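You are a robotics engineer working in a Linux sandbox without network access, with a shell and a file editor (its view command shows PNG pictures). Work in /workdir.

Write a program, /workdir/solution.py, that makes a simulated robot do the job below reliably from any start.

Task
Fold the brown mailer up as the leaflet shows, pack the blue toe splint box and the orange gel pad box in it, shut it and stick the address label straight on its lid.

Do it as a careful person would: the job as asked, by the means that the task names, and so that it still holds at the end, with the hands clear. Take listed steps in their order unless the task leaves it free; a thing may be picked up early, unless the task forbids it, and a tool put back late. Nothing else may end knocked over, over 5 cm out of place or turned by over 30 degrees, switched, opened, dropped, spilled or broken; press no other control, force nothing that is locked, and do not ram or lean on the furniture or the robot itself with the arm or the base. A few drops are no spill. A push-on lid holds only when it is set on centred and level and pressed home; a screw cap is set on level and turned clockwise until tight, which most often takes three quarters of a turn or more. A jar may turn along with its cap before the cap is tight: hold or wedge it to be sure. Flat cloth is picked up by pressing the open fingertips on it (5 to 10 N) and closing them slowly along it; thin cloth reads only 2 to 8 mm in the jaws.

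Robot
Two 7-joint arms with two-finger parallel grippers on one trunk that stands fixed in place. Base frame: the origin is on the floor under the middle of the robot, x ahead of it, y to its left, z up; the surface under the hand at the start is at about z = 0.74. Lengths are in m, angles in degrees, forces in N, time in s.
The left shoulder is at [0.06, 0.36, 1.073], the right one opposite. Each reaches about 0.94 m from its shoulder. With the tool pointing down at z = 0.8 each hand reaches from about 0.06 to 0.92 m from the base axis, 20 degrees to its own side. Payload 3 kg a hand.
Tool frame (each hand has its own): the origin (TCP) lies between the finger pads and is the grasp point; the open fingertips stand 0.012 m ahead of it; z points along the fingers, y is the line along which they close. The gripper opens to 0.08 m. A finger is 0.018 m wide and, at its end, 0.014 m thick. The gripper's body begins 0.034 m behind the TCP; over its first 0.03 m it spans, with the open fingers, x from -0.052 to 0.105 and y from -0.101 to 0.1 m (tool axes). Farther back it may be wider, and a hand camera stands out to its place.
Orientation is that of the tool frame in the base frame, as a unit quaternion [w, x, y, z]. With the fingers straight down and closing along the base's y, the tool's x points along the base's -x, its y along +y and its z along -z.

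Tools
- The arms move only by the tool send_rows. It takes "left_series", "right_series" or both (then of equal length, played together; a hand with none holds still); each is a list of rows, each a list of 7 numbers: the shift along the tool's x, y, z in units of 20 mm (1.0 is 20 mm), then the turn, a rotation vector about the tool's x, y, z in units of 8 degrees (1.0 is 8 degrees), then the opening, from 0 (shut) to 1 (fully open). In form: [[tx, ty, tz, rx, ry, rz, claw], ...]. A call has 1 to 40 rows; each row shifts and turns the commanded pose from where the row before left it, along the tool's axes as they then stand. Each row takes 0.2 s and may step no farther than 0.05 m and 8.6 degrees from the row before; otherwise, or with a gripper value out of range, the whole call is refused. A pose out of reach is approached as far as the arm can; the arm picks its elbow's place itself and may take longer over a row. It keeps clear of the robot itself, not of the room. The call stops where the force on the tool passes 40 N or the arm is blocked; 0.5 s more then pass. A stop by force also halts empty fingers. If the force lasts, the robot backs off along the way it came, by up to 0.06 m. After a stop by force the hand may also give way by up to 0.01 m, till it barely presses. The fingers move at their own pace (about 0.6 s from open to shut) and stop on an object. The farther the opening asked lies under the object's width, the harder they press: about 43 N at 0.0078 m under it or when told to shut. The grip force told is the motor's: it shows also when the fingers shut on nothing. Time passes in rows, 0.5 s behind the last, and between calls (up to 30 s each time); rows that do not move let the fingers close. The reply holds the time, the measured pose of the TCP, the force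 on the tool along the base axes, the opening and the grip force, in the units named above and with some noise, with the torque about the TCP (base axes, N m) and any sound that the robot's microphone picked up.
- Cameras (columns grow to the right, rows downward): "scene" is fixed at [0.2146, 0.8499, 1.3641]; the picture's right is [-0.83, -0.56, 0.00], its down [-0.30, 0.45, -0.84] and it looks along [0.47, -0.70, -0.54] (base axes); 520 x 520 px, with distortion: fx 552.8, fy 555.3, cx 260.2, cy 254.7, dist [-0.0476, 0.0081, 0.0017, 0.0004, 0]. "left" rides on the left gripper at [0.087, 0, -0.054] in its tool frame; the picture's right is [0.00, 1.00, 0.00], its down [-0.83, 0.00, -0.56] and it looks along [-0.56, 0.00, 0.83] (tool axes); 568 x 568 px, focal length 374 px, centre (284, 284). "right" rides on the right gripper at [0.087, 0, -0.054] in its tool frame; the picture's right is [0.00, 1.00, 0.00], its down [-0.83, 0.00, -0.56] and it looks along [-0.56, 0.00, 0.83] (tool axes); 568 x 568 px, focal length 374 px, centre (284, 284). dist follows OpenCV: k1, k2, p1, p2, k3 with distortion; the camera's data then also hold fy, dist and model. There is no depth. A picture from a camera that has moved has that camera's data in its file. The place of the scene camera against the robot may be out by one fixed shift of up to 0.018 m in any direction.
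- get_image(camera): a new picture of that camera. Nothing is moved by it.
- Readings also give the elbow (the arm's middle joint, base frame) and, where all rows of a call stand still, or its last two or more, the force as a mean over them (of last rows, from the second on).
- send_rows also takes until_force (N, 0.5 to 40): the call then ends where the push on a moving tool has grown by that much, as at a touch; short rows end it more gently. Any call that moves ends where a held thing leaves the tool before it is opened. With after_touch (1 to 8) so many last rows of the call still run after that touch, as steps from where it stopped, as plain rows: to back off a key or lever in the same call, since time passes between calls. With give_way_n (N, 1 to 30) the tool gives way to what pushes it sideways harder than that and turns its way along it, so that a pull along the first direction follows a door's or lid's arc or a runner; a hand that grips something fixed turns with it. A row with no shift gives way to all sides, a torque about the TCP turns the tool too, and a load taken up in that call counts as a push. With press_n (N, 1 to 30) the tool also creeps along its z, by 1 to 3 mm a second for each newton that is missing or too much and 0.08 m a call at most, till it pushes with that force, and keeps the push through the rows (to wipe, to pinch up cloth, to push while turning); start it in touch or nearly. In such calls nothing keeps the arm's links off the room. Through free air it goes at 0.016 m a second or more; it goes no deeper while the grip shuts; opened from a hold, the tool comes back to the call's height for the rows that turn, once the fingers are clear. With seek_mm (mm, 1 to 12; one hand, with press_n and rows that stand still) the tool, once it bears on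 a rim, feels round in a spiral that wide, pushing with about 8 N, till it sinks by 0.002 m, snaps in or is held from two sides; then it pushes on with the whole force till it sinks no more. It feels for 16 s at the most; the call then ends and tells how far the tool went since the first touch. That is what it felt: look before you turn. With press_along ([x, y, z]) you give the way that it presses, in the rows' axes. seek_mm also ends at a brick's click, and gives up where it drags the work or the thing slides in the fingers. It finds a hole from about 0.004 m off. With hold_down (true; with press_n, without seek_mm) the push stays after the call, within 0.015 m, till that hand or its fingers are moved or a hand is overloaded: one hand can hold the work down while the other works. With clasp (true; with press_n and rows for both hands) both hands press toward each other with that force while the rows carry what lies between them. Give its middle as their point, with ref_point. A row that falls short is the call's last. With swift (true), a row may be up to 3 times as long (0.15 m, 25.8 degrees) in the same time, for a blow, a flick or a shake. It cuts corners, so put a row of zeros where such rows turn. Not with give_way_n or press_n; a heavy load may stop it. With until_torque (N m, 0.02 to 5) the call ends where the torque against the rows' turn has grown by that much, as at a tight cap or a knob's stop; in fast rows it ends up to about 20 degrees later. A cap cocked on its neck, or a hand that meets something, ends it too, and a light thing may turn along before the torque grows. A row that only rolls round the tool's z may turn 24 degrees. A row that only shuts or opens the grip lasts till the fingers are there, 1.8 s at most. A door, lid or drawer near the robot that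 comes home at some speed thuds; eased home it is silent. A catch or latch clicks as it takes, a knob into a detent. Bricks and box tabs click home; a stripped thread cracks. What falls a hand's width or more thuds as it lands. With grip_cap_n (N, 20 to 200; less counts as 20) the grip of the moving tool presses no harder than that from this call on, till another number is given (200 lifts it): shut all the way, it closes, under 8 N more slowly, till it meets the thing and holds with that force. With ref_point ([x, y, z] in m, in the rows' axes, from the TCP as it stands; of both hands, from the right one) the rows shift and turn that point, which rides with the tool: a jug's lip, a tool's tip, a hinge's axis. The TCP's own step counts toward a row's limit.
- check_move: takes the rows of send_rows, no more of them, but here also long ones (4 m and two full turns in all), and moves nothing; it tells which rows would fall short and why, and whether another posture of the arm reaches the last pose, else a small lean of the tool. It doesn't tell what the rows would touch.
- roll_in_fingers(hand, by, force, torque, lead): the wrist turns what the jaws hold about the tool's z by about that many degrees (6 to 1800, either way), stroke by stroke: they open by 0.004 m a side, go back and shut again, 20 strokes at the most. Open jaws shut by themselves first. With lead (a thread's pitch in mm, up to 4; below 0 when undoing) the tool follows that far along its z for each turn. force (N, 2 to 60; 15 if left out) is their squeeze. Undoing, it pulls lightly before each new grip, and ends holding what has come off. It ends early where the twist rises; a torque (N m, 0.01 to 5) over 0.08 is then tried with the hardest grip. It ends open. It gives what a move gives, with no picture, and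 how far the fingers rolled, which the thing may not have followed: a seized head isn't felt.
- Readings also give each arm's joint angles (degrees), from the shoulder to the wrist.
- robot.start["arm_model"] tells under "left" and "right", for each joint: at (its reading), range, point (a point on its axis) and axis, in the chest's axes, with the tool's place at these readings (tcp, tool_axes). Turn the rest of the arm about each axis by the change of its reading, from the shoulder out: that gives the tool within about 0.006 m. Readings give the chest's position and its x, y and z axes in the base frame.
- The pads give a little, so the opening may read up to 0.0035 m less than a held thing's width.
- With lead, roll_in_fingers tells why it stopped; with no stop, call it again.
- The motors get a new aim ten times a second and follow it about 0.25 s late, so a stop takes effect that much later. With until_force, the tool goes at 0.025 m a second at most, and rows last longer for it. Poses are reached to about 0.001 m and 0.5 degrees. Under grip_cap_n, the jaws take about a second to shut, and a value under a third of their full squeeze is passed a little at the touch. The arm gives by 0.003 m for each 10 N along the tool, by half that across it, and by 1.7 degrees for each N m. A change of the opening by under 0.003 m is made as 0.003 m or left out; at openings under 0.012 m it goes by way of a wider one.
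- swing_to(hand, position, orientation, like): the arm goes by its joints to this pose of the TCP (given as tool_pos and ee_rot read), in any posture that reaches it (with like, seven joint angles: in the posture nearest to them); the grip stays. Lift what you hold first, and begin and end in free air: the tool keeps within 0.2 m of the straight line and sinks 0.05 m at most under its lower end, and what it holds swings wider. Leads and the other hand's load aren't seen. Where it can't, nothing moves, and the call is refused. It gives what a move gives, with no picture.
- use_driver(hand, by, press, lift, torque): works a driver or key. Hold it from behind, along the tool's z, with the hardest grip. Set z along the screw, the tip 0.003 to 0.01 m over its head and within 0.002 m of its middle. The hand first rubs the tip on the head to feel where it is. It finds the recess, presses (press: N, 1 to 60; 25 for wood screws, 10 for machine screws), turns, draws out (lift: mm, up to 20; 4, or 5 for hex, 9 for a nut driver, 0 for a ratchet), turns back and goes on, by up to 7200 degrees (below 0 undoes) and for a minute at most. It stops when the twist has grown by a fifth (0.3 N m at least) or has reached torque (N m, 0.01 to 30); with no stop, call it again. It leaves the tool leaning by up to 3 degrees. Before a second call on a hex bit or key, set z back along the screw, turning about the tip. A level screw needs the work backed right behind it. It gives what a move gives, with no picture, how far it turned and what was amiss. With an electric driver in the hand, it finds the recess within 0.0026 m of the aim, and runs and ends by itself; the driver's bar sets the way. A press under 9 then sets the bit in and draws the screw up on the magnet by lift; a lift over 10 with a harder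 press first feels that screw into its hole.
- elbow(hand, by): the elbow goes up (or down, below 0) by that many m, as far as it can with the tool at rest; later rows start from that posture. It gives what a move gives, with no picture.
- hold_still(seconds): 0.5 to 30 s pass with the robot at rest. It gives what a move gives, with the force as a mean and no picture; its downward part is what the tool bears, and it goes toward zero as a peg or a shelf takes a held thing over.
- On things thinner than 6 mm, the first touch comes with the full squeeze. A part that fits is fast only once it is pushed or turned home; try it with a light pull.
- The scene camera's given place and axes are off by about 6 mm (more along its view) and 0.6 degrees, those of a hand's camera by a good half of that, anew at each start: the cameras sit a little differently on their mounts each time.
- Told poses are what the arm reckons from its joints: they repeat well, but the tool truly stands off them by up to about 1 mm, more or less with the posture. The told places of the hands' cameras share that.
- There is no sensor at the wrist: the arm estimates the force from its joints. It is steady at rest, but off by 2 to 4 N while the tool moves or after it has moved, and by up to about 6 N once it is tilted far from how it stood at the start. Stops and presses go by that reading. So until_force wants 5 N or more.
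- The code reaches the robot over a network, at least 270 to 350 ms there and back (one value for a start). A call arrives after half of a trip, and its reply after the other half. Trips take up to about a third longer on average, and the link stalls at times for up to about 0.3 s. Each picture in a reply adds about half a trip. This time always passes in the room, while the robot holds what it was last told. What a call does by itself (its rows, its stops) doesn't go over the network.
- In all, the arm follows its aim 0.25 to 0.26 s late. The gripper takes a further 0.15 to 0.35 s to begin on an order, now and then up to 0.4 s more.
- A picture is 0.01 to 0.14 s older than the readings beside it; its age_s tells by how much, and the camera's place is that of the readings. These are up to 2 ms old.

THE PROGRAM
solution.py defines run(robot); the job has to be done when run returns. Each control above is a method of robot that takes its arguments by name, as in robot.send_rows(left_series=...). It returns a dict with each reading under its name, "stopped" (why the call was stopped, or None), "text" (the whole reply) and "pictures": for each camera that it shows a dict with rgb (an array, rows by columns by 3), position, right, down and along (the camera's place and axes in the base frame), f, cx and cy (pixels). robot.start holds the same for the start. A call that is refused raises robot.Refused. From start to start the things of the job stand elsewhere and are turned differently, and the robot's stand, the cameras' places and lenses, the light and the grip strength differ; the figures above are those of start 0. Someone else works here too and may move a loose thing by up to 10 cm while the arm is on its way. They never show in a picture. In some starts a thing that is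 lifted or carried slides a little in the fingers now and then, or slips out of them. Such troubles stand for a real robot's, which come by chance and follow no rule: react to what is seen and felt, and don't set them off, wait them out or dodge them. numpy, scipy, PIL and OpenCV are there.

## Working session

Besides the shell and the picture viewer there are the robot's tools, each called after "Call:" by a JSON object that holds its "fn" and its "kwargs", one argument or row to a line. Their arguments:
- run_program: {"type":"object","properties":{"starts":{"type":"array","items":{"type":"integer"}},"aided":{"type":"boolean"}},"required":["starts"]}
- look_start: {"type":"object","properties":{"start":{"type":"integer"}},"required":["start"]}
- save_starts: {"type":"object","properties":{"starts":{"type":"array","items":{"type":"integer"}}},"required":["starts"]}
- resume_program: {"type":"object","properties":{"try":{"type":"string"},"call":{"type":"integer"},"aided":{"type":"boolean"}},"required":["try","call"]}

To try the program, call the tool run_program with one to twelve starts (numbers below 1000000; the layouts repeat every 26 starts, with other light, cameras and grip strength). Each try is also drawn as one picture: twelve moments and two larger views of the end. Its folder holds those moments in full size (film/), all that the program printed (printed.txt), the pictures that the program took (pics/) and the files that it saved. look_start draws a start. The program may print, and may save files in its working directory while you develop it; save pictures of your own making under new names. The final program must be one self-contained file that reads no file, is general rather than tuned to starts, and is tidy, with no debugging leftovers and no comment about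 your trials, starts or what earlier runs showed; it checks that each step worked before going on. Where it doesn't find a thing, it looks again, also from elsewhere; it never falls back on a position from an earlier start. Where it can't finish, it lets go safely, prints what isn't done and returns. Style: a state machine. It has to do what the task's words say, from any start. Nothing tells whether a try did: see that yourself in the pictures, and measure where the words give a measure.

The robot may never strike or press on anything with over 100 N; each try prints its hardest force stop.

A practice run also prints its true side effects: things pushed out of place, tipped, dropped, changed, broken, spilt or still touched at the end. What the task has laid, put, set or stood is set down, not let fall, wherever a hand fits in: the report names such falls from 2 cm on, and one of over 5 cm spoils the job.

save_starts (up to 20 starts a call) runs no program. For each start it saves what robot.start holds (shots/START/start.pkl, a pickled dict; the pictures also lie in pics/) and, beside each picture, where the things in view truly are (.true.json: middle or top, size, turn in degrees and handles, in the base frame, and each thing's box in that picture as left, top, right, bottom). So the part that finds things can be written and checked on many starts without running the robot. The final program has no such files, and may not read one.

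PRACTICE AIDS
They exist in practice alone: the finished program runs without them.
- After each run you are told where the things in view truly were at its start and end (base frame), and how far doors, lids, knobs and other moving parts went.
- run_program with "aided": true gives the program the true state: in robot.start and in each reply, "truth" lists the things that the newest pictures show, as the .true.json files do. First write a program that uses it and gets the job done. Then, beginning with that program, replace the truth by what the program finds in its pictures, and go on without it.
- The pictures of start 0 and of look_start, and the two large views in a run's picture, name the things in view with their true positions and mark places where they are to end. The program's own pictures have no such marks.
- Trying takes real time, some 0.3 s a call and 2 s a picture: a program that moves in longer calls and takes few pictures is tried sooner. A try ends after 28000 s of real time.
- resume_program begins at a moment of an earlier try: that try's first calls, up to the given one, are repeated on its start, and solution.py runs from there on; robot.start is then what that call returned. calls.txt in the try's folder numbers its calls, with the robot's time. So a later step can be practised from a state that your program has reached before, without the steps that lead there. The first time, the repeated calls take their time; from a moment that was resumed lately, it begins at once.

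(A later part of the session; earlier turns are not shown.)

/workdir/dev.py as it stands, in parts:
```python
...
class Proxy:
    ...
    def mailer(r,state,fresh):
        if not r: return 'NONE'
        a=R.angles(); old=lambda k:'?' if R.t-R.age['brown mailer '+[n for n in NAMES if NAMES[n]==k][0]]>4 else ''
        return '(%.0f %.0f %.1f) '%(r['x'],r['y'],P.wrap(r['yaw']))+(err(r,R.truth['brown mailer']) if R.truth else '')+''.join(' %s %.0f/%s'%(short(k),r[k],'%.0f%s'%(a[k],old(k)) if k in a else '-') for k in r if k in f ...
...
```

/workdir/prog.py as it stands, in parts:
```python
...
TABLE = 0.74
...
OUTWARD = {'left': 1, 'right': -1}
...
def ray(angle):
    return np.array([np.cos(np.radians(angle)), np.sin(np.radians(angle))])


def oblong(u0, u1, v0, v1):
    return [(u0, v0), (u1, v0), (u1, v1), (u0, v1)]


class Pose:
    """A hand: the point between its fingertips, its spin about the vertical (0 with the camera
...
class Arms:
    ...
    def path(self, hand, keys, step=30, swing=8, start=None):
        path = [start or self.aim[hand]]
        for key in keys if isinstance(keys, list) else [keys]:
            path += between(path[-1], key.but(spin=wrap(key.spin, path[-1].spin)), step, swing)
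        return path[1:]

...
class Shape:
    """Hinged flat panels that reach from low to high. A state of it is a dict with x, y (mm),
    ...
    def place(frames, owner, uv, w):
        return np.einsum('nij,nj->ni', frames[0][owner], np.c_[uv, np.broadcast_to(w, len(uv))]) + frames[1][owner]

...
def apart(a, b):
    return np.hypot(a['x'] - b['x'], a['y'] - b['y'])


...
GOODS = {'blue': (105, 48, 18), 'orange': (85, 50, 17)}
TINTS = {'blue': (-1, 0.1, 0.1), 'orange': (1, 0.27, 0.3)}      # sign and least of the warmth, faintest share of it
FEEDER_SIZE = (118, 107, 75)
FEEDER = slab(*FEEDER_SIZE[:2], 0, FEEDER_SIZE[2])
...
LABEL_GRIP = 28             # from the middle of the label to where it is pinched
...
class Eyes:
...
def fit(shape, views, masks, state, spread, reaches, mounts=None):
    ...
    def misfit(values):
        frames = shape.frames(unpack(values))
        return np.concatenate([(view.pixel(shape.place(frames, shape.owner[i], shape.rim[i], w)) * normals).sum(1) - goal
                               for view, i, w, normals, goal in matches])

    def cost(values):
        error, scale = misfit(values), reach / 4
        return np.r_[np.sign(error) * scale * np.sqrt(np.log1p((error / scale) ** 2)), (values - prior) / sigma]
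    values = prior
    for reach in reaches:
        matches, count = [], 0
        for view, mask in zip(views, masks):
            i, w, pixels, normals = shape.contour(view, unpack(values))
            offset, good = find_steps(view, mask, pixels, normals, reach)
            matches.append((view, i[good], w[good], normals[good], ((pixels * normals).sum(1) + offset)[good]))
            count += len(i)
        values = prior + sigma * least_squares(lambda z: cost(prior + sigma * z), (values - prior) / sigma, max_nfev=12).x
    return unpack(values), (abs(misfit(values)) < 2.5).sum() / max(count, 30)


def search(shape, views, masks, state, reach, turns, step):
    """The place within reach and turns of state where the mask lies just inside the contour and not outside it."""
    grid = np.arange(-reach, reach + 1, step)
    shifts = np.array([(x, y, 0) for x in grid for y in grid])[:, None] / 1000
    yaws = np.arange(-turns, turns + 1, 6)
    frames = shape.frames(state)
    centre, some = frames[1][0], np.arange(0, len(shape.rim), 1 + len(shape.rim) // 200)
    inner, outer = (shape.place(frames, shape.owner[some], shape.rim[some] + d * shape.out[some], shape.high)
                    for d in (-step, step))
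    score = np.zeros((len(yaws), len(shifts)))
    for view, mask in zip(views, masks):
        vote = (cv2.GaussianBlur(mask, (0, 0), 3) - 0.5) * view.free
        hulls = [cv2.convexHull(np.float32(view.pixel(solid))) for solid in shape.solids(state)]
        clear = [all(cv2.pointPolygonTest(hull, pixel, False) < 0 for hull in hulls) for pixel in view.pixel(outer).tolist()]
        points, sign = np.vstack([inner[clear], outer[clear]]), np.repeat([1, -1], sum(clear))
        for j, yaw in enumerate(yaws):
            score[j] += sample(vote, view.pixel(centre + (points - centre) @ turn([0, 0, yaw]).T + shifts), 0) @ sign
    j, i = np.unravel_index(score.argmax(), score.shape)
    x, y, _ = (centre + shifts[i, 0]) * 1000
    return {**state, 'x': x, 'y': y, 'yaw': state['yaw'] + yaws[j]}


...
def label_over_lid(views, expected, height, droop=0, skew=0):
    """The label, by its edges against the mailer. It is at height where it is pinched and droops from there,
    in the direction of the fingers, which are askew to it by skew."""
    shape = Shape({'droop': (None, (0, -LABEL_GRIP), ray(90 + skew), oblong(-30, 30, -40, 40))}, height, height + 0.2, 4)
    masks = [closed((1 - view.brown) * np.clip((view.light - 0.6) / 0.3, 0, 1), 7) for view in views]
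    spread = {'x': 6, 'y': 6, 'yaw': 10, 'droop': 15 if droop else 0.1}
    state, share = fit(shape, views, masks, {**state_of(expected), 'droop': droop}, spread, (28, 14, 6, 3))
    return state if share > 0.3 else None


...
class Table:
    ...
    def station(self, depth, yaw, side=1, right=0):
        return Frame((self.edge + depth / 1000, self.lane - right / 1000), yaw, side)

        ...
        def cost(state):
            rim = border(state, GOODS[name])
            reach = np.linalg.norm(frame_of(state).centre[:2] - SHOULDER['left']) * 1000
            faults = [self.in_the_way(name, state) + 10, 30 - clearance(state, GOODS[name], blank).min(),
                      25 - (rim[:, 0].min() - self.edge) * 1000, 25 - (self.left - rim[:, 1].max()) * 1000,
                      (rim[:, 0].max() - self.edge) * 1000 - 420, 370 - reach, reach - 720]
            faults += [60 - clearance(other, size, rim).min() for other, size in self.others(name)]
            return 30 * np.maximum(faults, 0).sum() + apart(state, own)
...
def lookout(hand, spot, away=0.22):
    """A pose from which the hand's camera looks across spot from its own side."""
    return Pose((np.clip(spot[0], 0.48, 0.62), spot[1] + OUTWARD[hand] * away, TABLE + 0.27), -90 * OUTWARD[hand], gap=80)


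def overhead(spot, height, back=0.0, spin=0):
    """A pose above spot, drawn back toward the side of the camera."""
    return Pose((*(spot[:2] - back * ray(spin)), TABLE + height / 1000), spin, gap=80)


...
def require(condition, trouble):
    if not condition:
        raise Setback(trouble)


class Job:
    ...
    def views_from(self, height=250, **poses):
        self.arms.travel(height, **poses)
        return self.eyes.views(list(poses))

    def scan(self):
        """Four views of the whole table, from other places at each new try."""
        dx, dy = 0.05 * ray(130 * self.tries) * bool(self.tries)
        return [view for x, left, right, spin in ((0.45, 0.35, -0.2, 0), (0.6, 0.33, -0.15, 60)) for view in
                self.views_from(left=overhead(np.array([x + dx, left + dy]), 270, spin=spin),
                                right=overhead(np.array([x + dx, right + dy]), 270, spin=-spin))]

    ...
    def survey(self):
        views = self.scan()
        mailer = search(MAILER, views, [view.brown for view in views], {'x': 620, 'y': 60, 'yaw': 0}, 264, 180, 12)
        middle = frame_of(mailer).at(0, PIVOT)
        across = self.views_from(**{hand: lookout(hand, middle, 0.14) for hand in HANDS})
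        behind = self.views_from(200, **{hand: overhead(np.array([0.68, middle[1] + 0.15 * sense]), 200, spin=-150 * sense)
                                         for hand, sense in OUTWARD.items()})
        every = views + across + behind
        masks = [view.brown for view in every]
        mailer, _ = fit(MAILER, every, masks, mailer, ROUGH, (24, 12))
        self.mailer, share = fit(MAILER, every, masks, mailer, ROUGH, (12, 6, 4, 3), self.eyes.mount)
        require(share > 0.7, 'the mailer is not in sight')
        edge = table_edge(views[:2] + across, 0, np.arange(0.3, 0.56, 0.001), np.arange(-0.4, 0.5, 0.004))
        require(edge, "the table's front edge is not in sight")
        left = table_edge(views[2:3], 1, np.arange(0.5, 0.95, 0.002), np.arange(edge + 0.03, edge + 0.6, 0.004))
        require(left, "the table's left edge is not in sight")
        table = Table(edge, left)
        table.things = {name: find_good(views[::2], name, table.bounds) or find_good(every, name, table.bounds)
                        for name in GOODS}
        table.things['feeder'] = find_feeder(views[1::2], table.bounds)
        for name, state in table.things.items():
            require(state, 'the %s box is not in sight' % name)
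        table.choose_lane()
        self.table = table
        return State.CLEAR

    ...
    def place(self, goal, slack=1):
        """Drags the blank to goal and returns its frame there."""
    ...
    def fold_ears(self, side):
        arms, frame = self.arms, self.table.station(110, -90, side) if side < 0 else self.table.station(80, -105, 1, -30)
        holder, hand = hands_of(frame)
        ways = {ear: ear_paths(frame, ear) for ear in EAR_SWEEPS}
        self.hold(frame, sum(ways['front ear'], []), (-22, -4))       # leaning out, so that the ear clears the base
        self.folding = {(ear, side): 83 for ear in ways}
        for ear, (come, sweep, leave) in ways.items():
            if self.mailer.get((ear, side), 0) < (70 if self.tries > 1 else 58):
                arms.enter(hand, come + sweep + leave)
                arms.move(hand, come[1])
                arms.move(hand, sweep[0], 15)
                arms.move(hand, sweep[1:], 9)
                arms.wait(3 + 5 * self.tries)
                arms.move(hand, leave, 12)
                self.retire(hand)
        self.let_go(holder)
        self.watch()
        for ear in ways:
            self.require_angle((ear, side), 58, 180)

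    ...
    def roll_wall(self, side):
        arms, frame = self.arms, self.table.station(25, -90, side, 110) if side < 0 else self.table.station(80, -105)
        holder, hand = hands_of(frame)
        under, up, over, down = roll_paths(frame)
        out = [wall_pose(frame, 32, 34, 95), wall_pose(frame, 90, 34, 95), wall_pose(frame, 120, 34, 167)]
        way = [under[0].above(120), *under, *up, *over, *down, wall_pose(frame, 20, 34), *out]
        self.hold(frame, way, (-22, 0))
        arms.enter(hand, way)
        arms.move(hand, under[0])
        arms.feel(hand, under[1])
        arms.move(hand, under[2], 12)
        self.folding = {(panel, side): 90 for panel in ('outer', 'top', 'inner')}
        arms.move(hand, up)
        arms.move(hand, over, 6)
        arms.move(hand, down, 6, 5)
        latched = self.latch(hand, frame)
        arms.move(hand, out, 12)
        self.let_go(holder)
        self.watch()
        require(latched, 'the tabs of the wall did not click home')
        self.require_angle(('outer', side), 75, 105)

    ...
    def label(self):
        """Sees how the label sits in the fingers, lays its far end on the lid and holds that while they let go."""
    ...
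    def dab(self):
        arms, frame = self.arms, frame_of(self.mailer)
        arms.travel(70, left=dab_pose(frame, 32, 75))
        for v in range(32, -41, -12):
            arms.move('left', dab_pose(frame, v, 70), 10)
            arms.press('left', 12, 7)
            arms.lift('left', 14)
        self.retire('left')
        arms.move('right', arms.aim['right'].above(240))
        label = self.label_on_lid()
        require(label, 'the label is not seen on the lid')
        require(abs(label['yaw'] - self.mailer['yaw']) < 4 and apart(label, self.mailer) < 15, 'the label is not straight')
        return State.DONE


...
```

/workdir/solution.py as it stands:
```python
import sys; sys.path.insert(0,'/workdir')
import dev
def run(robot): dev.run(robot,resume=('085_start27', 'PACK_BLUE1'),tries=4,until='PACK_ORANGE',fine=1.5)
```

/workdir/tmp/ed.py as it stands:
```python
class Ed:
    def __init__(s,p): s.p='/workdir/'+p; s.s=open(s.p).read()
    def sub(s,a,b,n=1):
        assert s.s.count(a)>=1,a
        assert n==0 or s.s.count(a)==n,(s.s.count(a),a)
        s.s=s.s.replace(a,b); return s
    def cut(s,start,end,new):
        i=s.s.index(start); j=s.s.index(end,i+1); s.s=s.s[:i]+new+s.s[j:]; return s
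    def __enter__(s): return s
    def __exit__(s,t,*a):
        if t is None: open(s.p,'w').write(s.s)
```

View /workdir/tmp/a.png

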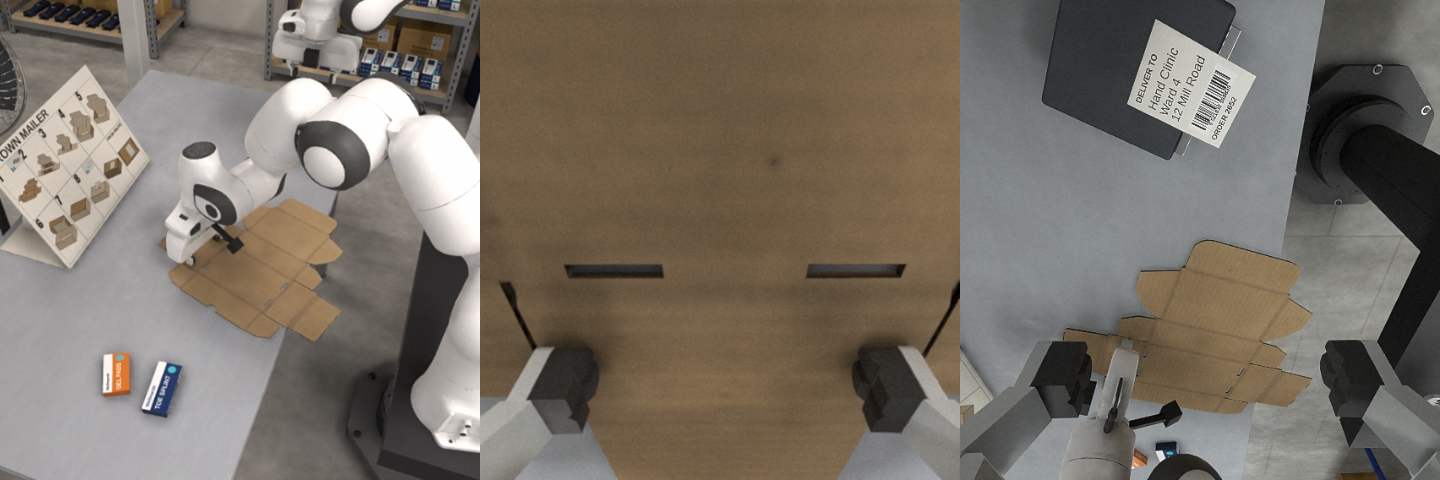

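```bash
cd /workdir; cat > tmp/e1.py <<'E'
import sys; sys.path.insert(0,'/workdir/tmp')
from ed import Ed
with Ed('src/2_vision.py') as e:
    e.sub("""        return np.concatenate([(view.pixel(shape.place(frames, shape.owner[i], shape.rim[i], w)) * normals).sum(1) - goal
                               for view, i, w, normals, goal in matches])""",
"""        return np.concatenate([(view.pixel(shape.place(frames, shape.owner[i], shape.rim[i], w)) * normals).sum(1)
                               - goal for view, i, w, normals, goal in matches])""")
    e.sub("""        values = prior + sigma * least_squares(lambda z: cost(prior + sigma * z), (values - prior) / sigma, max_nfev=12).x
""","""        solution = least_squares(lambda z: cost(prior + sigma * z), (values - prior) / sigma, max_nfev=12)
        values = prior + sigma * solution.x
""")
    e.sub("""        clear = [all(cv2.pointPolygonTest(hull, pixel, False) < 0 for hull in hulls) for pixel in view.pixel(outer).tolist()]
""","""        clear = [all(cv2.pointPolygonTest(hull, pixel, False) < 0 for hull in hulls)
                 for pixel in view.pixel(outer).tolist()]
""")
    e.sub("""    shape = Shape({'droop': (None, (0, -LABEL_GRIP), ray(90 + skew), oblong(-30, 30, -40, 40))}, height, height + 0.2, 4)
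""","""    panel = None, (0, -LABEL_GRIP), ray(90 + skew), oblong(-30, 30, -40, 40)
    shape = Shape({'droop': panel}, height, height + 0.2, 4)
""")
    e.sub("""TINTS = {'blue': (-1, 0.1, 0.1), 'orange': (1, 0.27, 0.3)}      # sign and least of the warmth, faintest share of it
""","""# The sign of a box's warmth, its least size, and the share of it that still counts at the box's edge.
TINTS = {'blue': (-1, 0.1, 0.1), 'orange': (1, 0.27, 0.3)}
""")
with Ed('src/3_plan.py') as e:
    e.sub("""    return Pose((np.clip(spot[0], 0.48, 0.62), spot[1] + OUTWARD[hand] * away, TABLE + 0.27), -90 * OUTWARD[hand], gap=80)
""","""    tip = np.clip(spot[0], 0.48, 0.62), spot[1] + OUTWARD[hand] * away, TABLE + 0.27
    return Pose(tip, -90 * OUTWARD[hand], gap=80)
""")
with Ed('src/4_job.py') as e:
    e.sub("""        behind = self.views_from(200, **{hand: overhead(np.array([0.68, middle[1] + 0.15 * sense]), 200, spin=-150 * sense)
                                         for hand, sense in OUTWARD.items()})
""","""        behind = self.views_from(200, **{hand: overhead((0.68, middle[1] + 0.15 * sense), 200, spin=-150 * sense)
                                         for hand, sense in OUTWARD.items()})
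""")
    e.sub("overhead(np.array([x + dx, left + dy]), 270","overhead((x + dx, left + dy), 270")
    e.sub("overhead(np.array([x + dx, right + dy]), 270","overhead((x + dx, right + dy), 270")
    e.sub("""        arms, frame = self.arms, self.table.station(110, -90, side) if side < 0 else self.table.station(80, -105, 1, -30)
""","""        arms, station = self.arms, self.table.station
        frame = station(110, -90, side) if side < 0 else station(80, -105, side, -30)
""")
    e.sub("""        arms, frame = self.arms, self.table.station(25, -90, side, 110) if side < 0 else self.table.station(80, -105)
""","""        arms, station = self.arms, self.table.station
        frame = station(25, -90, side, 110) if side < 0 else station(80, -105, side)
""")
    e.sub("""        require(abs(label['yaw'] - self.mailer['yaw']) < 4 and apart(label, self.mailer) < 15, 'the label is not straight')
""","""        require(apart(label, self.mailer) < 15, 'the label is not in the middle of the lid')
        require(abs(label['yaw'] - self.mailer['yaw']) < 4, 'the label is not straight')
""")
E
python3 tmp/e1.py; cat src/*.py > prog.py; awk 'length>120{print FILENAME": "FNR}' src/*.py; python3 -m pyflakes prog.py 2>&1 | head; python3 - <<'E'
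import re,ast
s=open('/workdir/prog.py').read()
names=[n.name for n in ast.walk(ast.parse(s)) if isinstance(n,(ast.FunctionDef,ast.ClassDef))]+re.findall(r'^([A-Z_]+)[ ,]',s,re.M)
print([n for n in names if len(re.findall(r'\b%s\b'%n,s))<2])
E
timeout 500 ./mk.sh 9 1 | head -30
```

```text
python3.13: No module named pyflakes
['survey', 'back_wall', 'front_wall', 'left_ears', 'right_ears', 'right_wall', 'left_wall', 'pack_blue', 'pack_orange', 'dab']
9 lane 0.10 t 960 pics 57 {'blue': '11,8'} l124>(51 52)+0 c55 r29 0.3s | l124>(155 0)+171 c68 r0 0.0s | l124>(155 0)+71 c83 r0 0.0s | l124>(32 0)-90 c83 r0 0.0s
     WIl0 WIr-0 WIr16 WIl8 WIl0 WIr-0 WIl21 WIr-1 WIl0 WIr-0 TUl0 TUr-0 TUr12 TUl44 TUl0 TUr-0 BAr32 BAl10 BAl0 BAr-0 FRl8 FRr-24 FRl0 FRr-0 LEr54 LEl1 LEl0 LEl-2 LEl0 LE
     WINGS limit left 7 10,-5,8,167,68,27,-136 100
     WINGS AA 51 r.wrist/l6 L17,26,8,145,-22,10,-44 R54,27,-4,131,55,32,-90 151
     FRONT_WALL left lid 6 cam 331
     LEFT_EARS HH 10 body/block 415
     RIGHT_EARS HH 10 block/body 485
     RIGHT_WALL AA 55 r.bump/w L-15,23,37,149,38,14,-123 R79,25,-34,128,26,33,40 589
     PACK_BLUE left lid 6 fing+ 731
     PACK_ORANGE left lid 6 fing+ 765
     SHUT AA 53 l.body/w L8,8,13,141,63,35,-35 R29,46,5,98,78,35,-124 824
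     LABEL right lid 4 pad- 912
1 lane 0.10 t 927 pics 55 {} l-124>(85 108)+0 c101 r152 0.3s | l-124>(155 0)-107 c104 r0 0.0s | l124>(155 0)-7 c104 r0 0.0s | l124>(32 0)-90 c97 r0 0.0s
     WIl0 WIr-0 WIr16 WIl8 WIl0 WIr-0 WIl21 WIr-1 WIl0 WIr-0 TUl0 TUr-0 TUr12 TUl44 TUl0 TUr-0 BAr32 BAl10 BAl0 BAr-0 FRl8 FRr-24 FRl0 FRr-0 LEr54 LEl1 LEl0 LEl-2 LEl0 LE
     WINGS AA 44 r.block/l6 L42,26,-8,115,5,40,-58 R3,-4,25,131,2,53,-63 41
     WINGS limit left 7 10,-5,8,167,68,27,-136 71
     FRONT_WALL left lid 6 cam 302
     LEFT_EARS HH 10 body/block 386
     RIGHT_EARS HH 10 block/body 456
     RIGHT_WALL AA 55 r.bump/w L-15,23,37,149,38,14,-123 R79,25,-34,128,26,33,40 560
     PACK_BLUE left lid 6 fing+ 699
     PACK_ORANGE left lid 6 fing+ 730
     SHUT AA 53 l.body/w L8,8,13,141,63,35,-35 R29,46,5,98,78,35,-124 789
     LABEL right lid 4 pad+ 879
     DAB sw right low -22 pad- 926
     DAB sw right lid 7 body 926
     DAB sw right feeder 27 cam 926
```

```bash
cd /workdir; cp prog.py solution.py; cp prog.py tmp/prog_090.py
```

```text
(no output)
```

Call:
{"fn": "run_program", "kwargs": {
  "starts": [52,56,59,61],
  "aided": false
}}

```text
start 52: the program ran to its end; ended at 887 s after 404 calls; force stops 0; side effects: blue toe splint box was let fall 3 cm into its place; picture: runs/090_start52/film.png
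truly, at the start (base frame, m): brown mailer middle [0.694, 0.113, 0.741], turned 80.0 degrees; blue toe splint box middle [0.656, 0.538, 0.749], turned -137.0 degrees; brown mailer inside top [0.69, 0.114, 0.743], turned 80.0 degrees; orange gel pad box middle [0.532, 0.385, 0.748], turned 79.0 degrees; address label middle [0.759, -0.125, 0.815], turned -103.0 degrees; brown mailer right lid wing middle [0.542, 0.247, 0.741], turned to 0.0 degrees (shut 90.0, open 0.0); brown mailer right back ear middle [0.63, 0.242, 0.741], turned to 0.0 degrees (shut 90.0, open 0.0); brown mailer right inner wall middle [0.728, 0.302, 0.741], turned to 0.0 degrees (shut 90.0, open 0.0); brown mailer right wall top middle [0.722, 0.269, 0.741], turned to 0.0 degrees (shut 90.0, open 0.0); brown mailer right outer wall middle [0.716, 0.236, 0.741], turned to -0.0 degrees (shut 90.0, open 0.0); brown mailer left lid wing middle [0.505, 0.041, 0.741], turned to 0.0 degrees (shut 90.0, open 0.0); brown mailer lid middle [0.524, 0.144, 0.741], turned to -0.0 degrees (shut 90.0, open 0.0); brown mailer tuck flap middle [0.444, 0.158, 0.741], turned to -0.0 degrees (shut 90.0, open 0.0); brown mailer back wall middle [0.608, 0.129, 0.741], turned to -0.0 degrees (shut 90.0, open 0.0); brown mailer left back ear middle [0.59, 0.015, 0.741], turned to 0.0 degrees (shut 90.0, open 0.0); brown mailer right front ear middle [0.799, 0.212, 0.741], turned to -0.0 degrees (shut 90.0, open 0.0)
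truly, at the end (base frame, m): brown mailer middle [0.49, 0.1, 0.741], turned -90.0 degrees; blue toe splint box middle [0.655, 0.538, 0.749], turned 114.0 degrees; brown mailer inside top [0.494, 0.1, 0.743], turned -90.0 degrees; orange gel pad box middle [0.495, 0.486, 0.748], turned 180.0 degrees; address label middle [0.759, -0.125, 0.815], turned -103.0 degrees; brown mailer right lid wing middle [0.589, 0.016, 0.846], turned to 86.2 degrees (shut 90.0, open 0.0); brown mailer right wall top middle [0.49, 0.009, 0.803], turned to 87.5 degrees (shut 90.0, open 0.0); brown mailer right outer wall middle [0.49, 0.006, 0.772], turned to 89.5 degrees (shut 90.0, open 0.0); brown mailer tuck flap middle [0.655, 0.1, 0.873], turned to 50.2 degrees (shut 90.0, open 0.0); brown mailer lid middle [0.598, 0.1, 0.825], turned to -65.1 degrees (shut 90.0, open 0.0); brown mailer back wall middle [0.547, 0.1, 0.772], turned to 89.3 degrees (shut 90.0, open 0.0); brown mailer front wall middle [0.434, 0.1, 0.772], turned to 90.3 degrees (shut 90.0, open 0.0); brown mailer left lid wing middle [0.589, 0.183, 0.846], turned to 86.7 degrees (shut 90.0, open 0.0); label feeder middle [0.801, -0.135, 0.777], turned -103.0 degrees; brown mailer left wall top middle [0.49, 0.19, 0.803], turned to 88.5 degrees (shut 90.0, open 0.0); brown mailer left inner wall middle [0.49, 0.186, 0.773], turned to 90.8 degrees (shut 90.0, open 0.0)
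truly, parts that move: brown mailer right lid wing turns from 90 (shut) to 0 (open) degrees: 0 at the start, 0 to 148.7 on the way, 86.2 at the end; brown mailer right back ear turns from 90 (shut) to 0 (open) degrees: 0 at the start, -71.2 to 130.1 on the way, 89.5 at the end; brown mailer right inner wall turns from 90 (shut) to 0 (open) degrees: 0 at the start, 0 to 123.5 on the way, 91.8 at the end; brown mailer right wall top turns from 90 (shut) to 0 (open) degrees: 0 at the start, 0 to 88.6 on the way, 87.5 at the end; brown mailer right outer wall turns from 90 (shut) to 0 (open) degrees: -0 at the start, -0 to 90.5 on the way, 89.5 at the end; brown mailer left lid wing turns from 90 (shut) to 0 (open) degrees: 0 at the start, 0 to 149.2 on the way, 86.7 at the end; brown mailer lid turns from 90 (shut) to 0 (open) degrees: -0 at the start, -114 to 4.2 on the way, -65.1 at the end; brown mailer tuck flap turns from 90 (shut) to 0 (open) degrees: -0 at the start, -0 to 160.1 on the way, 50.2 at the end
Could not pack the toe splint box: the blue box slipped out of the fingers.
Could not pack the toe splint box: the blue box has moved.
Could not pack the toe splint box: the blue box has moved.
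Could not pack the toe splint box: the blue box has moved.
Not done: pack the toe splint box; pack the gel pad box; shut the lid; lay the label on the lid; press the label down.

start 56: the program ran to its end; ended at 1112 s after 501 calls; force stops 0; side effects: none; picture: runs/090_start56/film.png
truly, at the start (base frame, m): brown mailer middle [0.572, -0.092, 0.741], turned -81.0 degrees; blue toe splint box middle [0.551, 0.206, 0.749], turned -96.0 degrees; brown mailer inside top [0.576, -0.091, 0.743], turned -81.0 degrees; orange gel pad box middle [0.777, 0.248, 0.748], turned 157.0 degrees; address label middle [0.65, -0.422, 0.815], turned -107.0 degrees; brown mailer right wall top middle [0.597, -0.248, 0.741], turned to 0.0 degrees (shut 90.0, open 0.0); brown mailer right outer wall middle [0.592, -0.214, 0.741], turned to -0.0 degrees (shut 90.0, open 0.0); brown mailer right inner wall middle [0.602, -0.281, 0.741], turned to 0.0 degrees (shut 90.0, open 0.0); brown mailer right back ear middle [0.675, -0.192, 0.741], turned to 0.0 degrees (shut 90.0, open 0.0); brown mailer right front ear middle [0.506, -0.219, 0.741], turned to -0.0 degrees (shut 90.0, open 0.0); brown mailer left inner wall middle [0.543, 0.097, 0.741], turned to 0.0 degrees (shut 90.0, open 0.0); brown mailer left wall top middle [0.548, 0.064, 0.741], turned to 0.0 degrees (shut 90.0, open 0.0); brown mailer back wall middle [0.659, -0.078, 0.741], turned to -0.0 degrees (shut 90.0, open 0.0); brown mailer right lid wing middle [0.76, -0.168, 0.741], turned to 0.0 degrees (shut 90.0, open 0.0); label feeder middle [0.691, -0.434, 0.777], turned -107.0 degrees; brown mailer front wall middle [0.487, -0.105, 0.741], turned to 0.0 degrees (shut 90.0, open 0.0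)
truly, at the end (base frame, m): brown mailer middle [0.575, 0.096, 0.741], turned 0.0 degrees; address label middle [0.575, 0.098, 0.802], turned 1.0 degrees; brown mailer front wall middle [0.576, 0.039, 0.772], turned to 89.3 degrees (shut 90.0, open 0.0); brown mailer tuck flap middle [0.576, 0.042, 0.771], turned to 88.3 degrees (shut 90.0, open 0.0); brown mailer lid middle [0.575, 0.097, 0.8], turned to 91.3 degrees (shut 90.0, open 0.0); brown mailer left wall top middle [0.485, 0.096, 0.803], turned to 88.9 degrees (shut 90.0, open 0.0); brown mailer right wall top middle [0.665, 0.097, 0.803], turned to 86.2 degrees (shut 90.0, open 0.0); brown mailer left lid wing middle [0.493, 0.096, 0.778], turned to 89.0 degrees (shut 90.0, open 0.0); brown mailer right lid wing middle [0.658, 0.098, 0.778], turned to 89.0 degrees (shut 90.0, open 0.0); brown mailer left inner wall middle [0.489, 0.096, 0.773], turned to 90.4 degrees (shut 90.0, open 0.0); brown mailer right inner wall middle [0.662, 0.097, 0.773], turned to 93.1 degrees (shut 90.0, open 0.0); brown mailer left outer wall middle [0.482, 0.096, 0.772], turned to 89.5 degrees (shut 90.0, open 0.0); brown mailer right outer wall middle [0.669, 0.097, 0.772], turned to 89.6 degrees (shut 90.0, open 0.0); brown mailer back wall middle [0.575, 0.152, 0.772], turned to 91.1 degrees (shut 90.0, open 0.0)
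truly, parts that move: brown mailer right wall top turns from 90 (shut) to 0 (open) degrees: 0 at the start, -0.1 to 89 on the way, 86.2 at the end; brown mailer right outer wall turns from 90 (shut) to 0 (open) degrees: -0 at the start, -0 to 90.4 on the way, 89.6 at the end; brown mailer right inner wall turns from 90 (shut) to 0 (open) degrees: 0 at the start, 0 to 120.5 on the way, 93.1 at the end; brown mailer right back ear turns from 90 (shut) to 0 (open) degrees: 0 at the start, -70.3 to 136.6 on the way, 89.5 at the end; brown mailer right front ear turns from 90 (shut) to 0 (open) degrees: -0 at the start, -0 to 149.7 on the way, 89.5 at the end; brown mailer left inner wall turns from 90 (shut) to 0 (open) degrees: 0 at the start, 0 to 104.3 on the way, 90.4 at the end; brown mailer left wall top turns from 90 (shut) to 0 (open) degrees: 0 at the start, 0 to 98.3 on the way, 88.9 at the end; brown mailer back wall turns from 90 (shut) to 0 (open) degrees: -0 at the start, -0.1 to 158.5 on the way, 91.1 at the end
Could not pack the gel pad box: the orange box has moved.
The mailer is packed, shut and labelled.

start 59: the program ran to its end; ended at 1039 s after 451 calls; force stops 0; side effects: none; picture: runs/090_start59/film.png
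truly, at the start (base frame, m): brown mailer middle [0.639, 0.002, 0.741], turned -8.0 degrees; blue toe splint box middle [0.618, 0.372, 0.749], turned 10.0 degrees; brown mailer inside top [0.639, 0.006, 0.743], turned -8.0 degrees; orange gel pad box middle [0.492, 0.326, 0.748], turned 107.0 degrees; address label middle [0.516, -0.269, 0.815], turned -118.0 degrees; label feeder middle [0.554, -0.289, 0.777], turned -118.0 degrees; brown mailer left lid wing middle [0.56, 0.188, 0.741], turned to 0.0 degrees (shut 90.0, open 0.0); brown mailer tuck flap middle [0.675, 0.254, 0.741], turned to -0.0 degrees (shut 90.0, open 0.0); brown mailer left front ear middle [0.513, -0.066, 0.741], turned to -0.0 degrees (shut 90.0, open 0.0); brown mailer lid middle [0.663, 0.173, 0.741], turned to -0.0 degrees (shut 90.0, open 0.0); brown mailer left back ear middle [0.537, 0.103, 0.741], turned to 0.0 degrees (shut 90.0, open 0.0); brown mailer front wall middle [0.627, -0.084, 0.741], turned to 0.0 degrees (shut 90.0, open 0.0); brown mailer left outer wall middle [0.516, 0.02, 0.741], turned to -0.0 degrees (shut 90.0, open 0.0); brown mailer left wall top middle [0.483, 0.025, 0.741], turned to 0.0 degrees (shut 90.0, open 0.0); brown mailer left inner wall middle [0.45, 0.029, 0.741], turned to 0.0 degrees (shut 90.0, open 0.0); brown mailer back wall middle [0.651, 0.089, 0.741], turned to -0.0 degrees (shut 90.0, open 0.0)
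truly, at the end (base frame, m): brown mailer middle [0.526, 0.106, 0.741], turned 0.0 degrees; address label middle [0.526, 0.106, 0.802], turned 0.0 degrees; brown mailer front wall middle [0.526, 0.05, 0.772], turned to 89.3 degrees (shut 90.0, open 0.0); brown mailer tuck flap middle [0.526, 0.053, 0.771], turned to 88.3 degrees (shut 90.0, open 0.0); brown mailer lid middle [0.526, 0.107, 0.8], turned to 91.3 degrees (shut 90.0, open 0.0); brown mailer left wall top middle [0.436, 0.107, 0.803], turned to 88.9 degrees (shut 90.0, open 0.0); brown mailer right wall top middle [0.616, 0.106, 0.803], turned to 86.0 degrees (shut 90.0, open 0.0); brown mailer left lid wing middle [0.444, 0.107, 0.778], turned to 89.0 degrees (shut 90.0, open 0.0); brown mailer right lid wing middle [0.608, 0.107, 0.778], turned to 89.0 degrees (shut 90.0, open 0.0); brown mailer left inner wall middle [0.44, 0.107, 0.773], turned to 90.4 degrees (shut 90.0, open 0.0); brown mailer right inner wall middle [0.612, 0.106, 0.773], turned to 93.3 degrees (shut 90.0, open 0.0); brown mailer left outer wall middle [0.432, 0.107, 0.772], turned to 89.5 degrees (shut 90.0, open 0.0); brown mailer right outer wall middle [0.62, 0.106, 0.772], turned to 89.6 degrees (shut 90.0, open 0.0); brown mailer back wall middle [0.526, 0.162, 0.772], turned to 91.1 degrees (shut 90.0, open 0.0); label feeder middle [0.554, -0.289, 0.777], turned -118.0 degrees
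truly, parts that move: brown mailer left lid wing turns from 90 (shut) to 0 (open) degrees: 0 at the start, 0 to 149.7 on the way, 89 at the end; brown mailer tuck flap turns from 90 (shut) to 0 (open) degrees: -0 at the start, -0 to 162.3 on the way, 88.3 at the end; brown mailer left front ear turns from 90 (shut) to 0 (open) degrees: -0 at the start, -0 to 150.6 on the way, 89.5 at the end; brown mailer lid turns from 90 (shut) to 0 (open) degrees: -0 at the start, -114 to 91.4 on the way, 91.3 at the end; brown mailer left back ear turns from 90 (shut) to 0 (open) degrees: 0 at the start, -71.6 to 136.5 on the way, 89.5 at the end; brown mailer front wall turns from 90 (shut) to 0 (open) degrees: 0 at the start, 0 to 132 on the way, 89.3 at the end; brown mailer left outer wall turns from 90 (shut) to 0 (open) degrees: -0 at the start, -0.3 to 90.4 on the way, 89.5 at the end; brown mailer left wall top turns from 90 (shut) to 0 (open) degrees: 0 at the start, 0 to 98.2 on the way, 88.9 at the end
The mailer is packed, shut and labelled.

start 61: the program ran to its end; ended at 1001 s after 434 calls; force stops 0; side effects: none; picture: runs/090_start61/film.png
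truly, at the start (base frame, m): brown mailer middle [0.536, 0.163, 0.741], turned -81.0 degrees; blue toe splint box middle [0.604, 0.457, 0.749], turned 46.0 degrees; brown mailer inside top [0.54, 0.163, 0.743], turned -81.0 degrees; orange gel pad box middle [0.804, 0.395, 0.748], turned 15.0 degrees; address label middle [0.719, -0.194, 0.815], turned -58.0 degrees; brown mailer right inner wall middle [0.565, -0.026, 0.741], turned to 0.0 degrees (shut 90.0, open 0.0); brown mailer right wall top middle [0.56, 0.007, 0.741], turned to 0.0 degrees (shut 90.0, open 0.0); brown mailer right outer wall middle [0.555, 0.04, 0.741], turned to -0.0 degrees (shut 90.0, open 0.0); brown mailer right back ear middle [0.638, 0.062, 0.741], turned to 0.0 degrees (shut 90.0, open 0.0); brown mailer right front ear middle [0.469, 0.036, 0.741], turned to -0.0 degrees (shut 90.0, open 0.0); brown mailer left inner wall middle [0.507, 0.351, 0.741], turned to 0.0 degrees (shut 90.0, open 0.0); brown mailer left wall top middle [0.512, 0.319, 0.741], turned to 0.0 degrees (shut 90.0, open 0.0); label feeder middle [0.755, -0.171, 0.777], turned -58.0 degrees; brown mailer right lid wing middle [0.723, 0.086, 0.741], turned to 0.0 degrees (shut 90.0, open 0.0); brown mailer left outer wall middle [0.517, 0.285, 0.741], turned to -0.0 degrees (shut 90.0, open 0.0); brown mailer left front ear middle [0.434, 0.263, 0.741], turned to -0.0 degrees (shut 90.0, open 0.0)
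truly, at the end (base frame, m): brown mailer middle [0.526, 0.093, 0.741], turned 0.0 degrees; address label middle [0.527, 0.095, 0.802], turned 0.0 degrees; brown mailer front wall middle [0.526, 0.037, 0.772], turned to 89.2 degrees (shut 90.0, open 0.0); brown mailer tuck flap middle [0.526, 0.04, 0.771], turned to 88.3 degrees (shut 90.0, open 0.0); brown mailer lid middle [0.526, 0.094, 0.8], turned to 91.2 degrees (shut 90.0, open 0.0); brown mailer left wall top middle [0.436, 0.093, 0.803], turned to 88.5 degrees (shut 90.0, open 0.0); brown mailer right wall top middle [0.616, 0.094, 0.803], turned to 86.0 degrees (shut 90.0, open 0.0); brown mailer left lid wing middle [0.444, 0.094, 0.778], turned to 89.0 degrees (shut 90.0, open 0.0); brown mailer right lid wing middle [0.609, 0.094, 0.778], turned to 89.0 degrees (shut 90.0, open 0.0); brown mailer left inner wall middle [0.44, 0.093, 0.773], turned to 90.8 degrees (shut 90.0, open 0.0); brown mailer right inner wall middle [0.613, 0.094, 0.773], turned to 93.3 degrees (shut 90.0, open 0.0); brown mailer left outer wall middle [0.433, 0.093, 0.772], turned to 89.5 degrees (shut 90.0, open 0.0); brown mailer right outer wall middle [0.62, 0.094, 0.772], turned to 89.6 degrees (shut 90.0, open 0.0); brown mailer back wall middle [0.526, 0.149, 0.772], turned to 91.2 degrees (shut 90.0, open 0.0); label feeder middle [0.755, -0.171, 0.777], turned -58.0 degrees
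truly, parts that move: brown mailer right inner wall turns from 90 (shut) to 0 (open) degrees: 0 at the start, 0 to 112.9 on the way, 93.3 at the end; brown mailer right wall top turns from 90 (shut) to 0 (open) degrees: 0 at the start, 0 to 88.9 on the way, 86 at the end; brown mailer right outer wall turns from 90 (shut) to 0 (open) degrees: -0 at the start, -0 to 90.4 on the way, 89.6 at the end; brown mailer right back ear turns from 90 (shut) to 0 (open) degrees: 0 at the start, -72.6 to 142.3 on the way, 89.5 at the end; brown mailer right front ear turns from 90 (shut) to 0 (open) degrees: -0 at the start, -0.5 to 149.9 on the way, 89.5 at the end; brown mailer left inner wall turns from 90 (shut) to 0 (open) degrees: 0 at the start, 0 to 107.5 on the way, 90.8 at the end; brown mailer left wall top turns from 90 (shut) to 0 (open) degrees: 0 at the start, 0 to 99 on the way, 88.5 at the end; brown mailer right lid wing turns from 90 (shut) to 0 (open) degrees: 0 at the start, 0 to 148.8 on the way, 89 at the end
The mailer is packed, shut and labelled.
```

```bash
cd /workdir; tail -75 runs/090_start52/calls.txt | awk '{printf "%s:%s:%s ", $1,$2,$4}'; echo; ls runs/090_start52/pics | grep png | tail -24 | tr '\n' ' '; cat runs/090_start52/pics/$(ls runs/090_start52/pics | grep json | tail -1)
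```

```text
330:749.5:send_rows 331:751.1:swing_to 332:752.5:send_rows 333:754.9:send_rows 334:757.0:send_rows 335:758.6:swing_to 336:758.9:get_image 337:759.4:get_image 338:765.0:send_rows 339:765.3:get_image 340:767.0:send_rows 341:771.0:send_rows 342:771.3:get_image 343:774.0:send_rows 344:776.0:send_rows 345:777.2:send_rows 346:781.2:send_rows 347:785.4:send_rows 348:787.0:send_rows 349:789.0:send_rows 350:790.8:send_rows 351:792.9:send_rows 352:794.7:swing_to 353:795.0:get_image 354:795.5:get_image 355:801.0:send_rows 356:801.3:get_image 357:805.5:send_rows 358:805.8:get_image 359:809.6:send_rows 360:809.9:get_image 361:812.9:send_rows 362:813.3:get_image 363:815.0:send_rows 364:819.0:send_rows 365:819.4:get_image 366:820.6:send_rows 367:822.5:send_rows 368:824.3:send_rows 369:826.0:send_rows 370:828.6:swing_to 371:828.9:get_image 372:829.4:get_image 373:833.0:send_rows 374:833.3:get_image 375:837.4:send_rows 376:837.7:get_image 377:841.5:send_rows 378:841.8:get_image 379:844.8:send_rows 380:845.1:get_image 381:846.9:send_rows 382:850.9:send_rows 383:851.2:get_image 384:852.5:send_rows 385:854.3:send_rows 386:856.1:send_rows 387:857.7:send_rows 388:859.5:swing_to 389:859.9:get_image 390:860.4:get_image 391:863.8:send_rows 392:864.1:get_image 393:868.1:send_rows 394:868.5:get_image 395:872.3:send_rows 396:872.6:get_image 397:875.5:send_rows 398:875.9:get_image 399:877.6:send_rows 400:881.6:send_rows 401:882.0:get_image 402:883.2:send_rows 403:885.2:send_rows 404:887.0:send_rows 
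386_right.png 388_left.png 391_left.png 402_left.png 403_right.png 406_left.png 408_left.png 410_left.png 412_left.png 415_left.png 421_left.png 422_right.png 424_left.png 426_left.png 428_left.png 431_left.png 434_left.png 440_left.png 441_right.png 443_left.png 445_left.png 447_left.png 449_left.png 452_left.png {"position": [0.6193, 0.617, 0.8478], "right": [0.913, 0.408, -0.0046], "down": [0.3392, -0.7525, 0.5645], "along": [0.2269, -0.5169, -0.8254], "f": 373.7, "cx": 284.0, "cy": 284.0, "age_s": 0.032}
```

```bash
cd /workdir; ls; ls runs/090_start52 runs/090_start52/pics | head -150; wc -l src/*.py
```

```text
__pycache__
core.py
d1.py
d2.py
d3.py
d4.py
d5.py
d6.py
d7.py
d8.py
data.py
dev.py
geom.py
last.sh
lib.py
mk.sh
mock.py
mont.py
ops.py
pics
prog.py
rect.py
rs.py
runs
shots
solution.py
src
start0
tmp
tr.sh
v1.py
v2.py
v3.py
v4.py
v5.py
v6.py
v7.py
v8.py
vis.py
runs/090_start52:
calls.txt
film
film.png
pics
printed.txt
solution.py

runs/090_start52/pics:
000_left.json
000_left.png
000_right.json
000_right.png
000_scene.json
000_scene.png
002_left.json
002_left.png
003_right.json
003_right.png
006_left.json
006_left.png
007_right.json
007_right.png
010_left.json
010_left.png
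011_right.json
011_right.png
013_left.json
013_left.png
014_right.json
014_right.png
017_left.json
017_left.png
021_left.json
021_left.png
034_left.json
034_left.png
039_right.json
039_right.png
043_right.json
043_right.png
050_right.json
050_right.png
059_left.json
059_left.png
076_left.json
076_left.png
077_right.json
077_right.png
082_right.json
082_right.png
085_right.json
085_right.png
094_right.json
094_right.png
109_left.json
109_left.png
111_right.json
111_right.png
115_right.json
115_right.png
120_right.json
120_right.png
130_left.json
130_left.png
144_left.json
144_left.png
146_right.json
146_right.png
151_left.json
151_left.png
180_left.json
180_left.png
181_right.json
181_right.png
186_right.json
186_right.png
200_left.json
200_left.png
201_right.json
201_right.png
207_left.json
207_left.png
233_left.json
233_left.png
234_right.json
234_right.png
240_right.json
240_right.png
266_left.json
266_left.png
267_right.json
267_right.png
272_right.json
272_right.png
333_left.json
333_left.png
334_right.json
334_right.png
339_left.json
339_left.png
371_left.json
371_left.png
372_right.json
372_right.png
375_left.json
375_left.png
385_left.json
385_left.png
386_right.json
386_right.png
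388_left.json
388_left.png
391_left.json
391_left.png
402_left.json
402_left.png
403_right.json
403_right.png
406_left.json
406_left.png
408_left.json
408_left.png
410_left.json
410_left.png
412_left.json
412_left.png
415_left.json
415_left.png
421_left.json
421_left.png
422_right.json
422_right.png
424_left.json
424_left.png
426_left.json
426_left.png
428_left.json
428_left.png
431_left.json
431_left.png
434_left.json
434_left.png
440_left.json
440_left.png
441_right.json
441_right.png
443_left.json
443_left.png
445_left.json
  397 src/1_motion.py
  425 src/2_vision.py
  251 src/3_plan.py
  691 src/4_job.py
 1764 total
```

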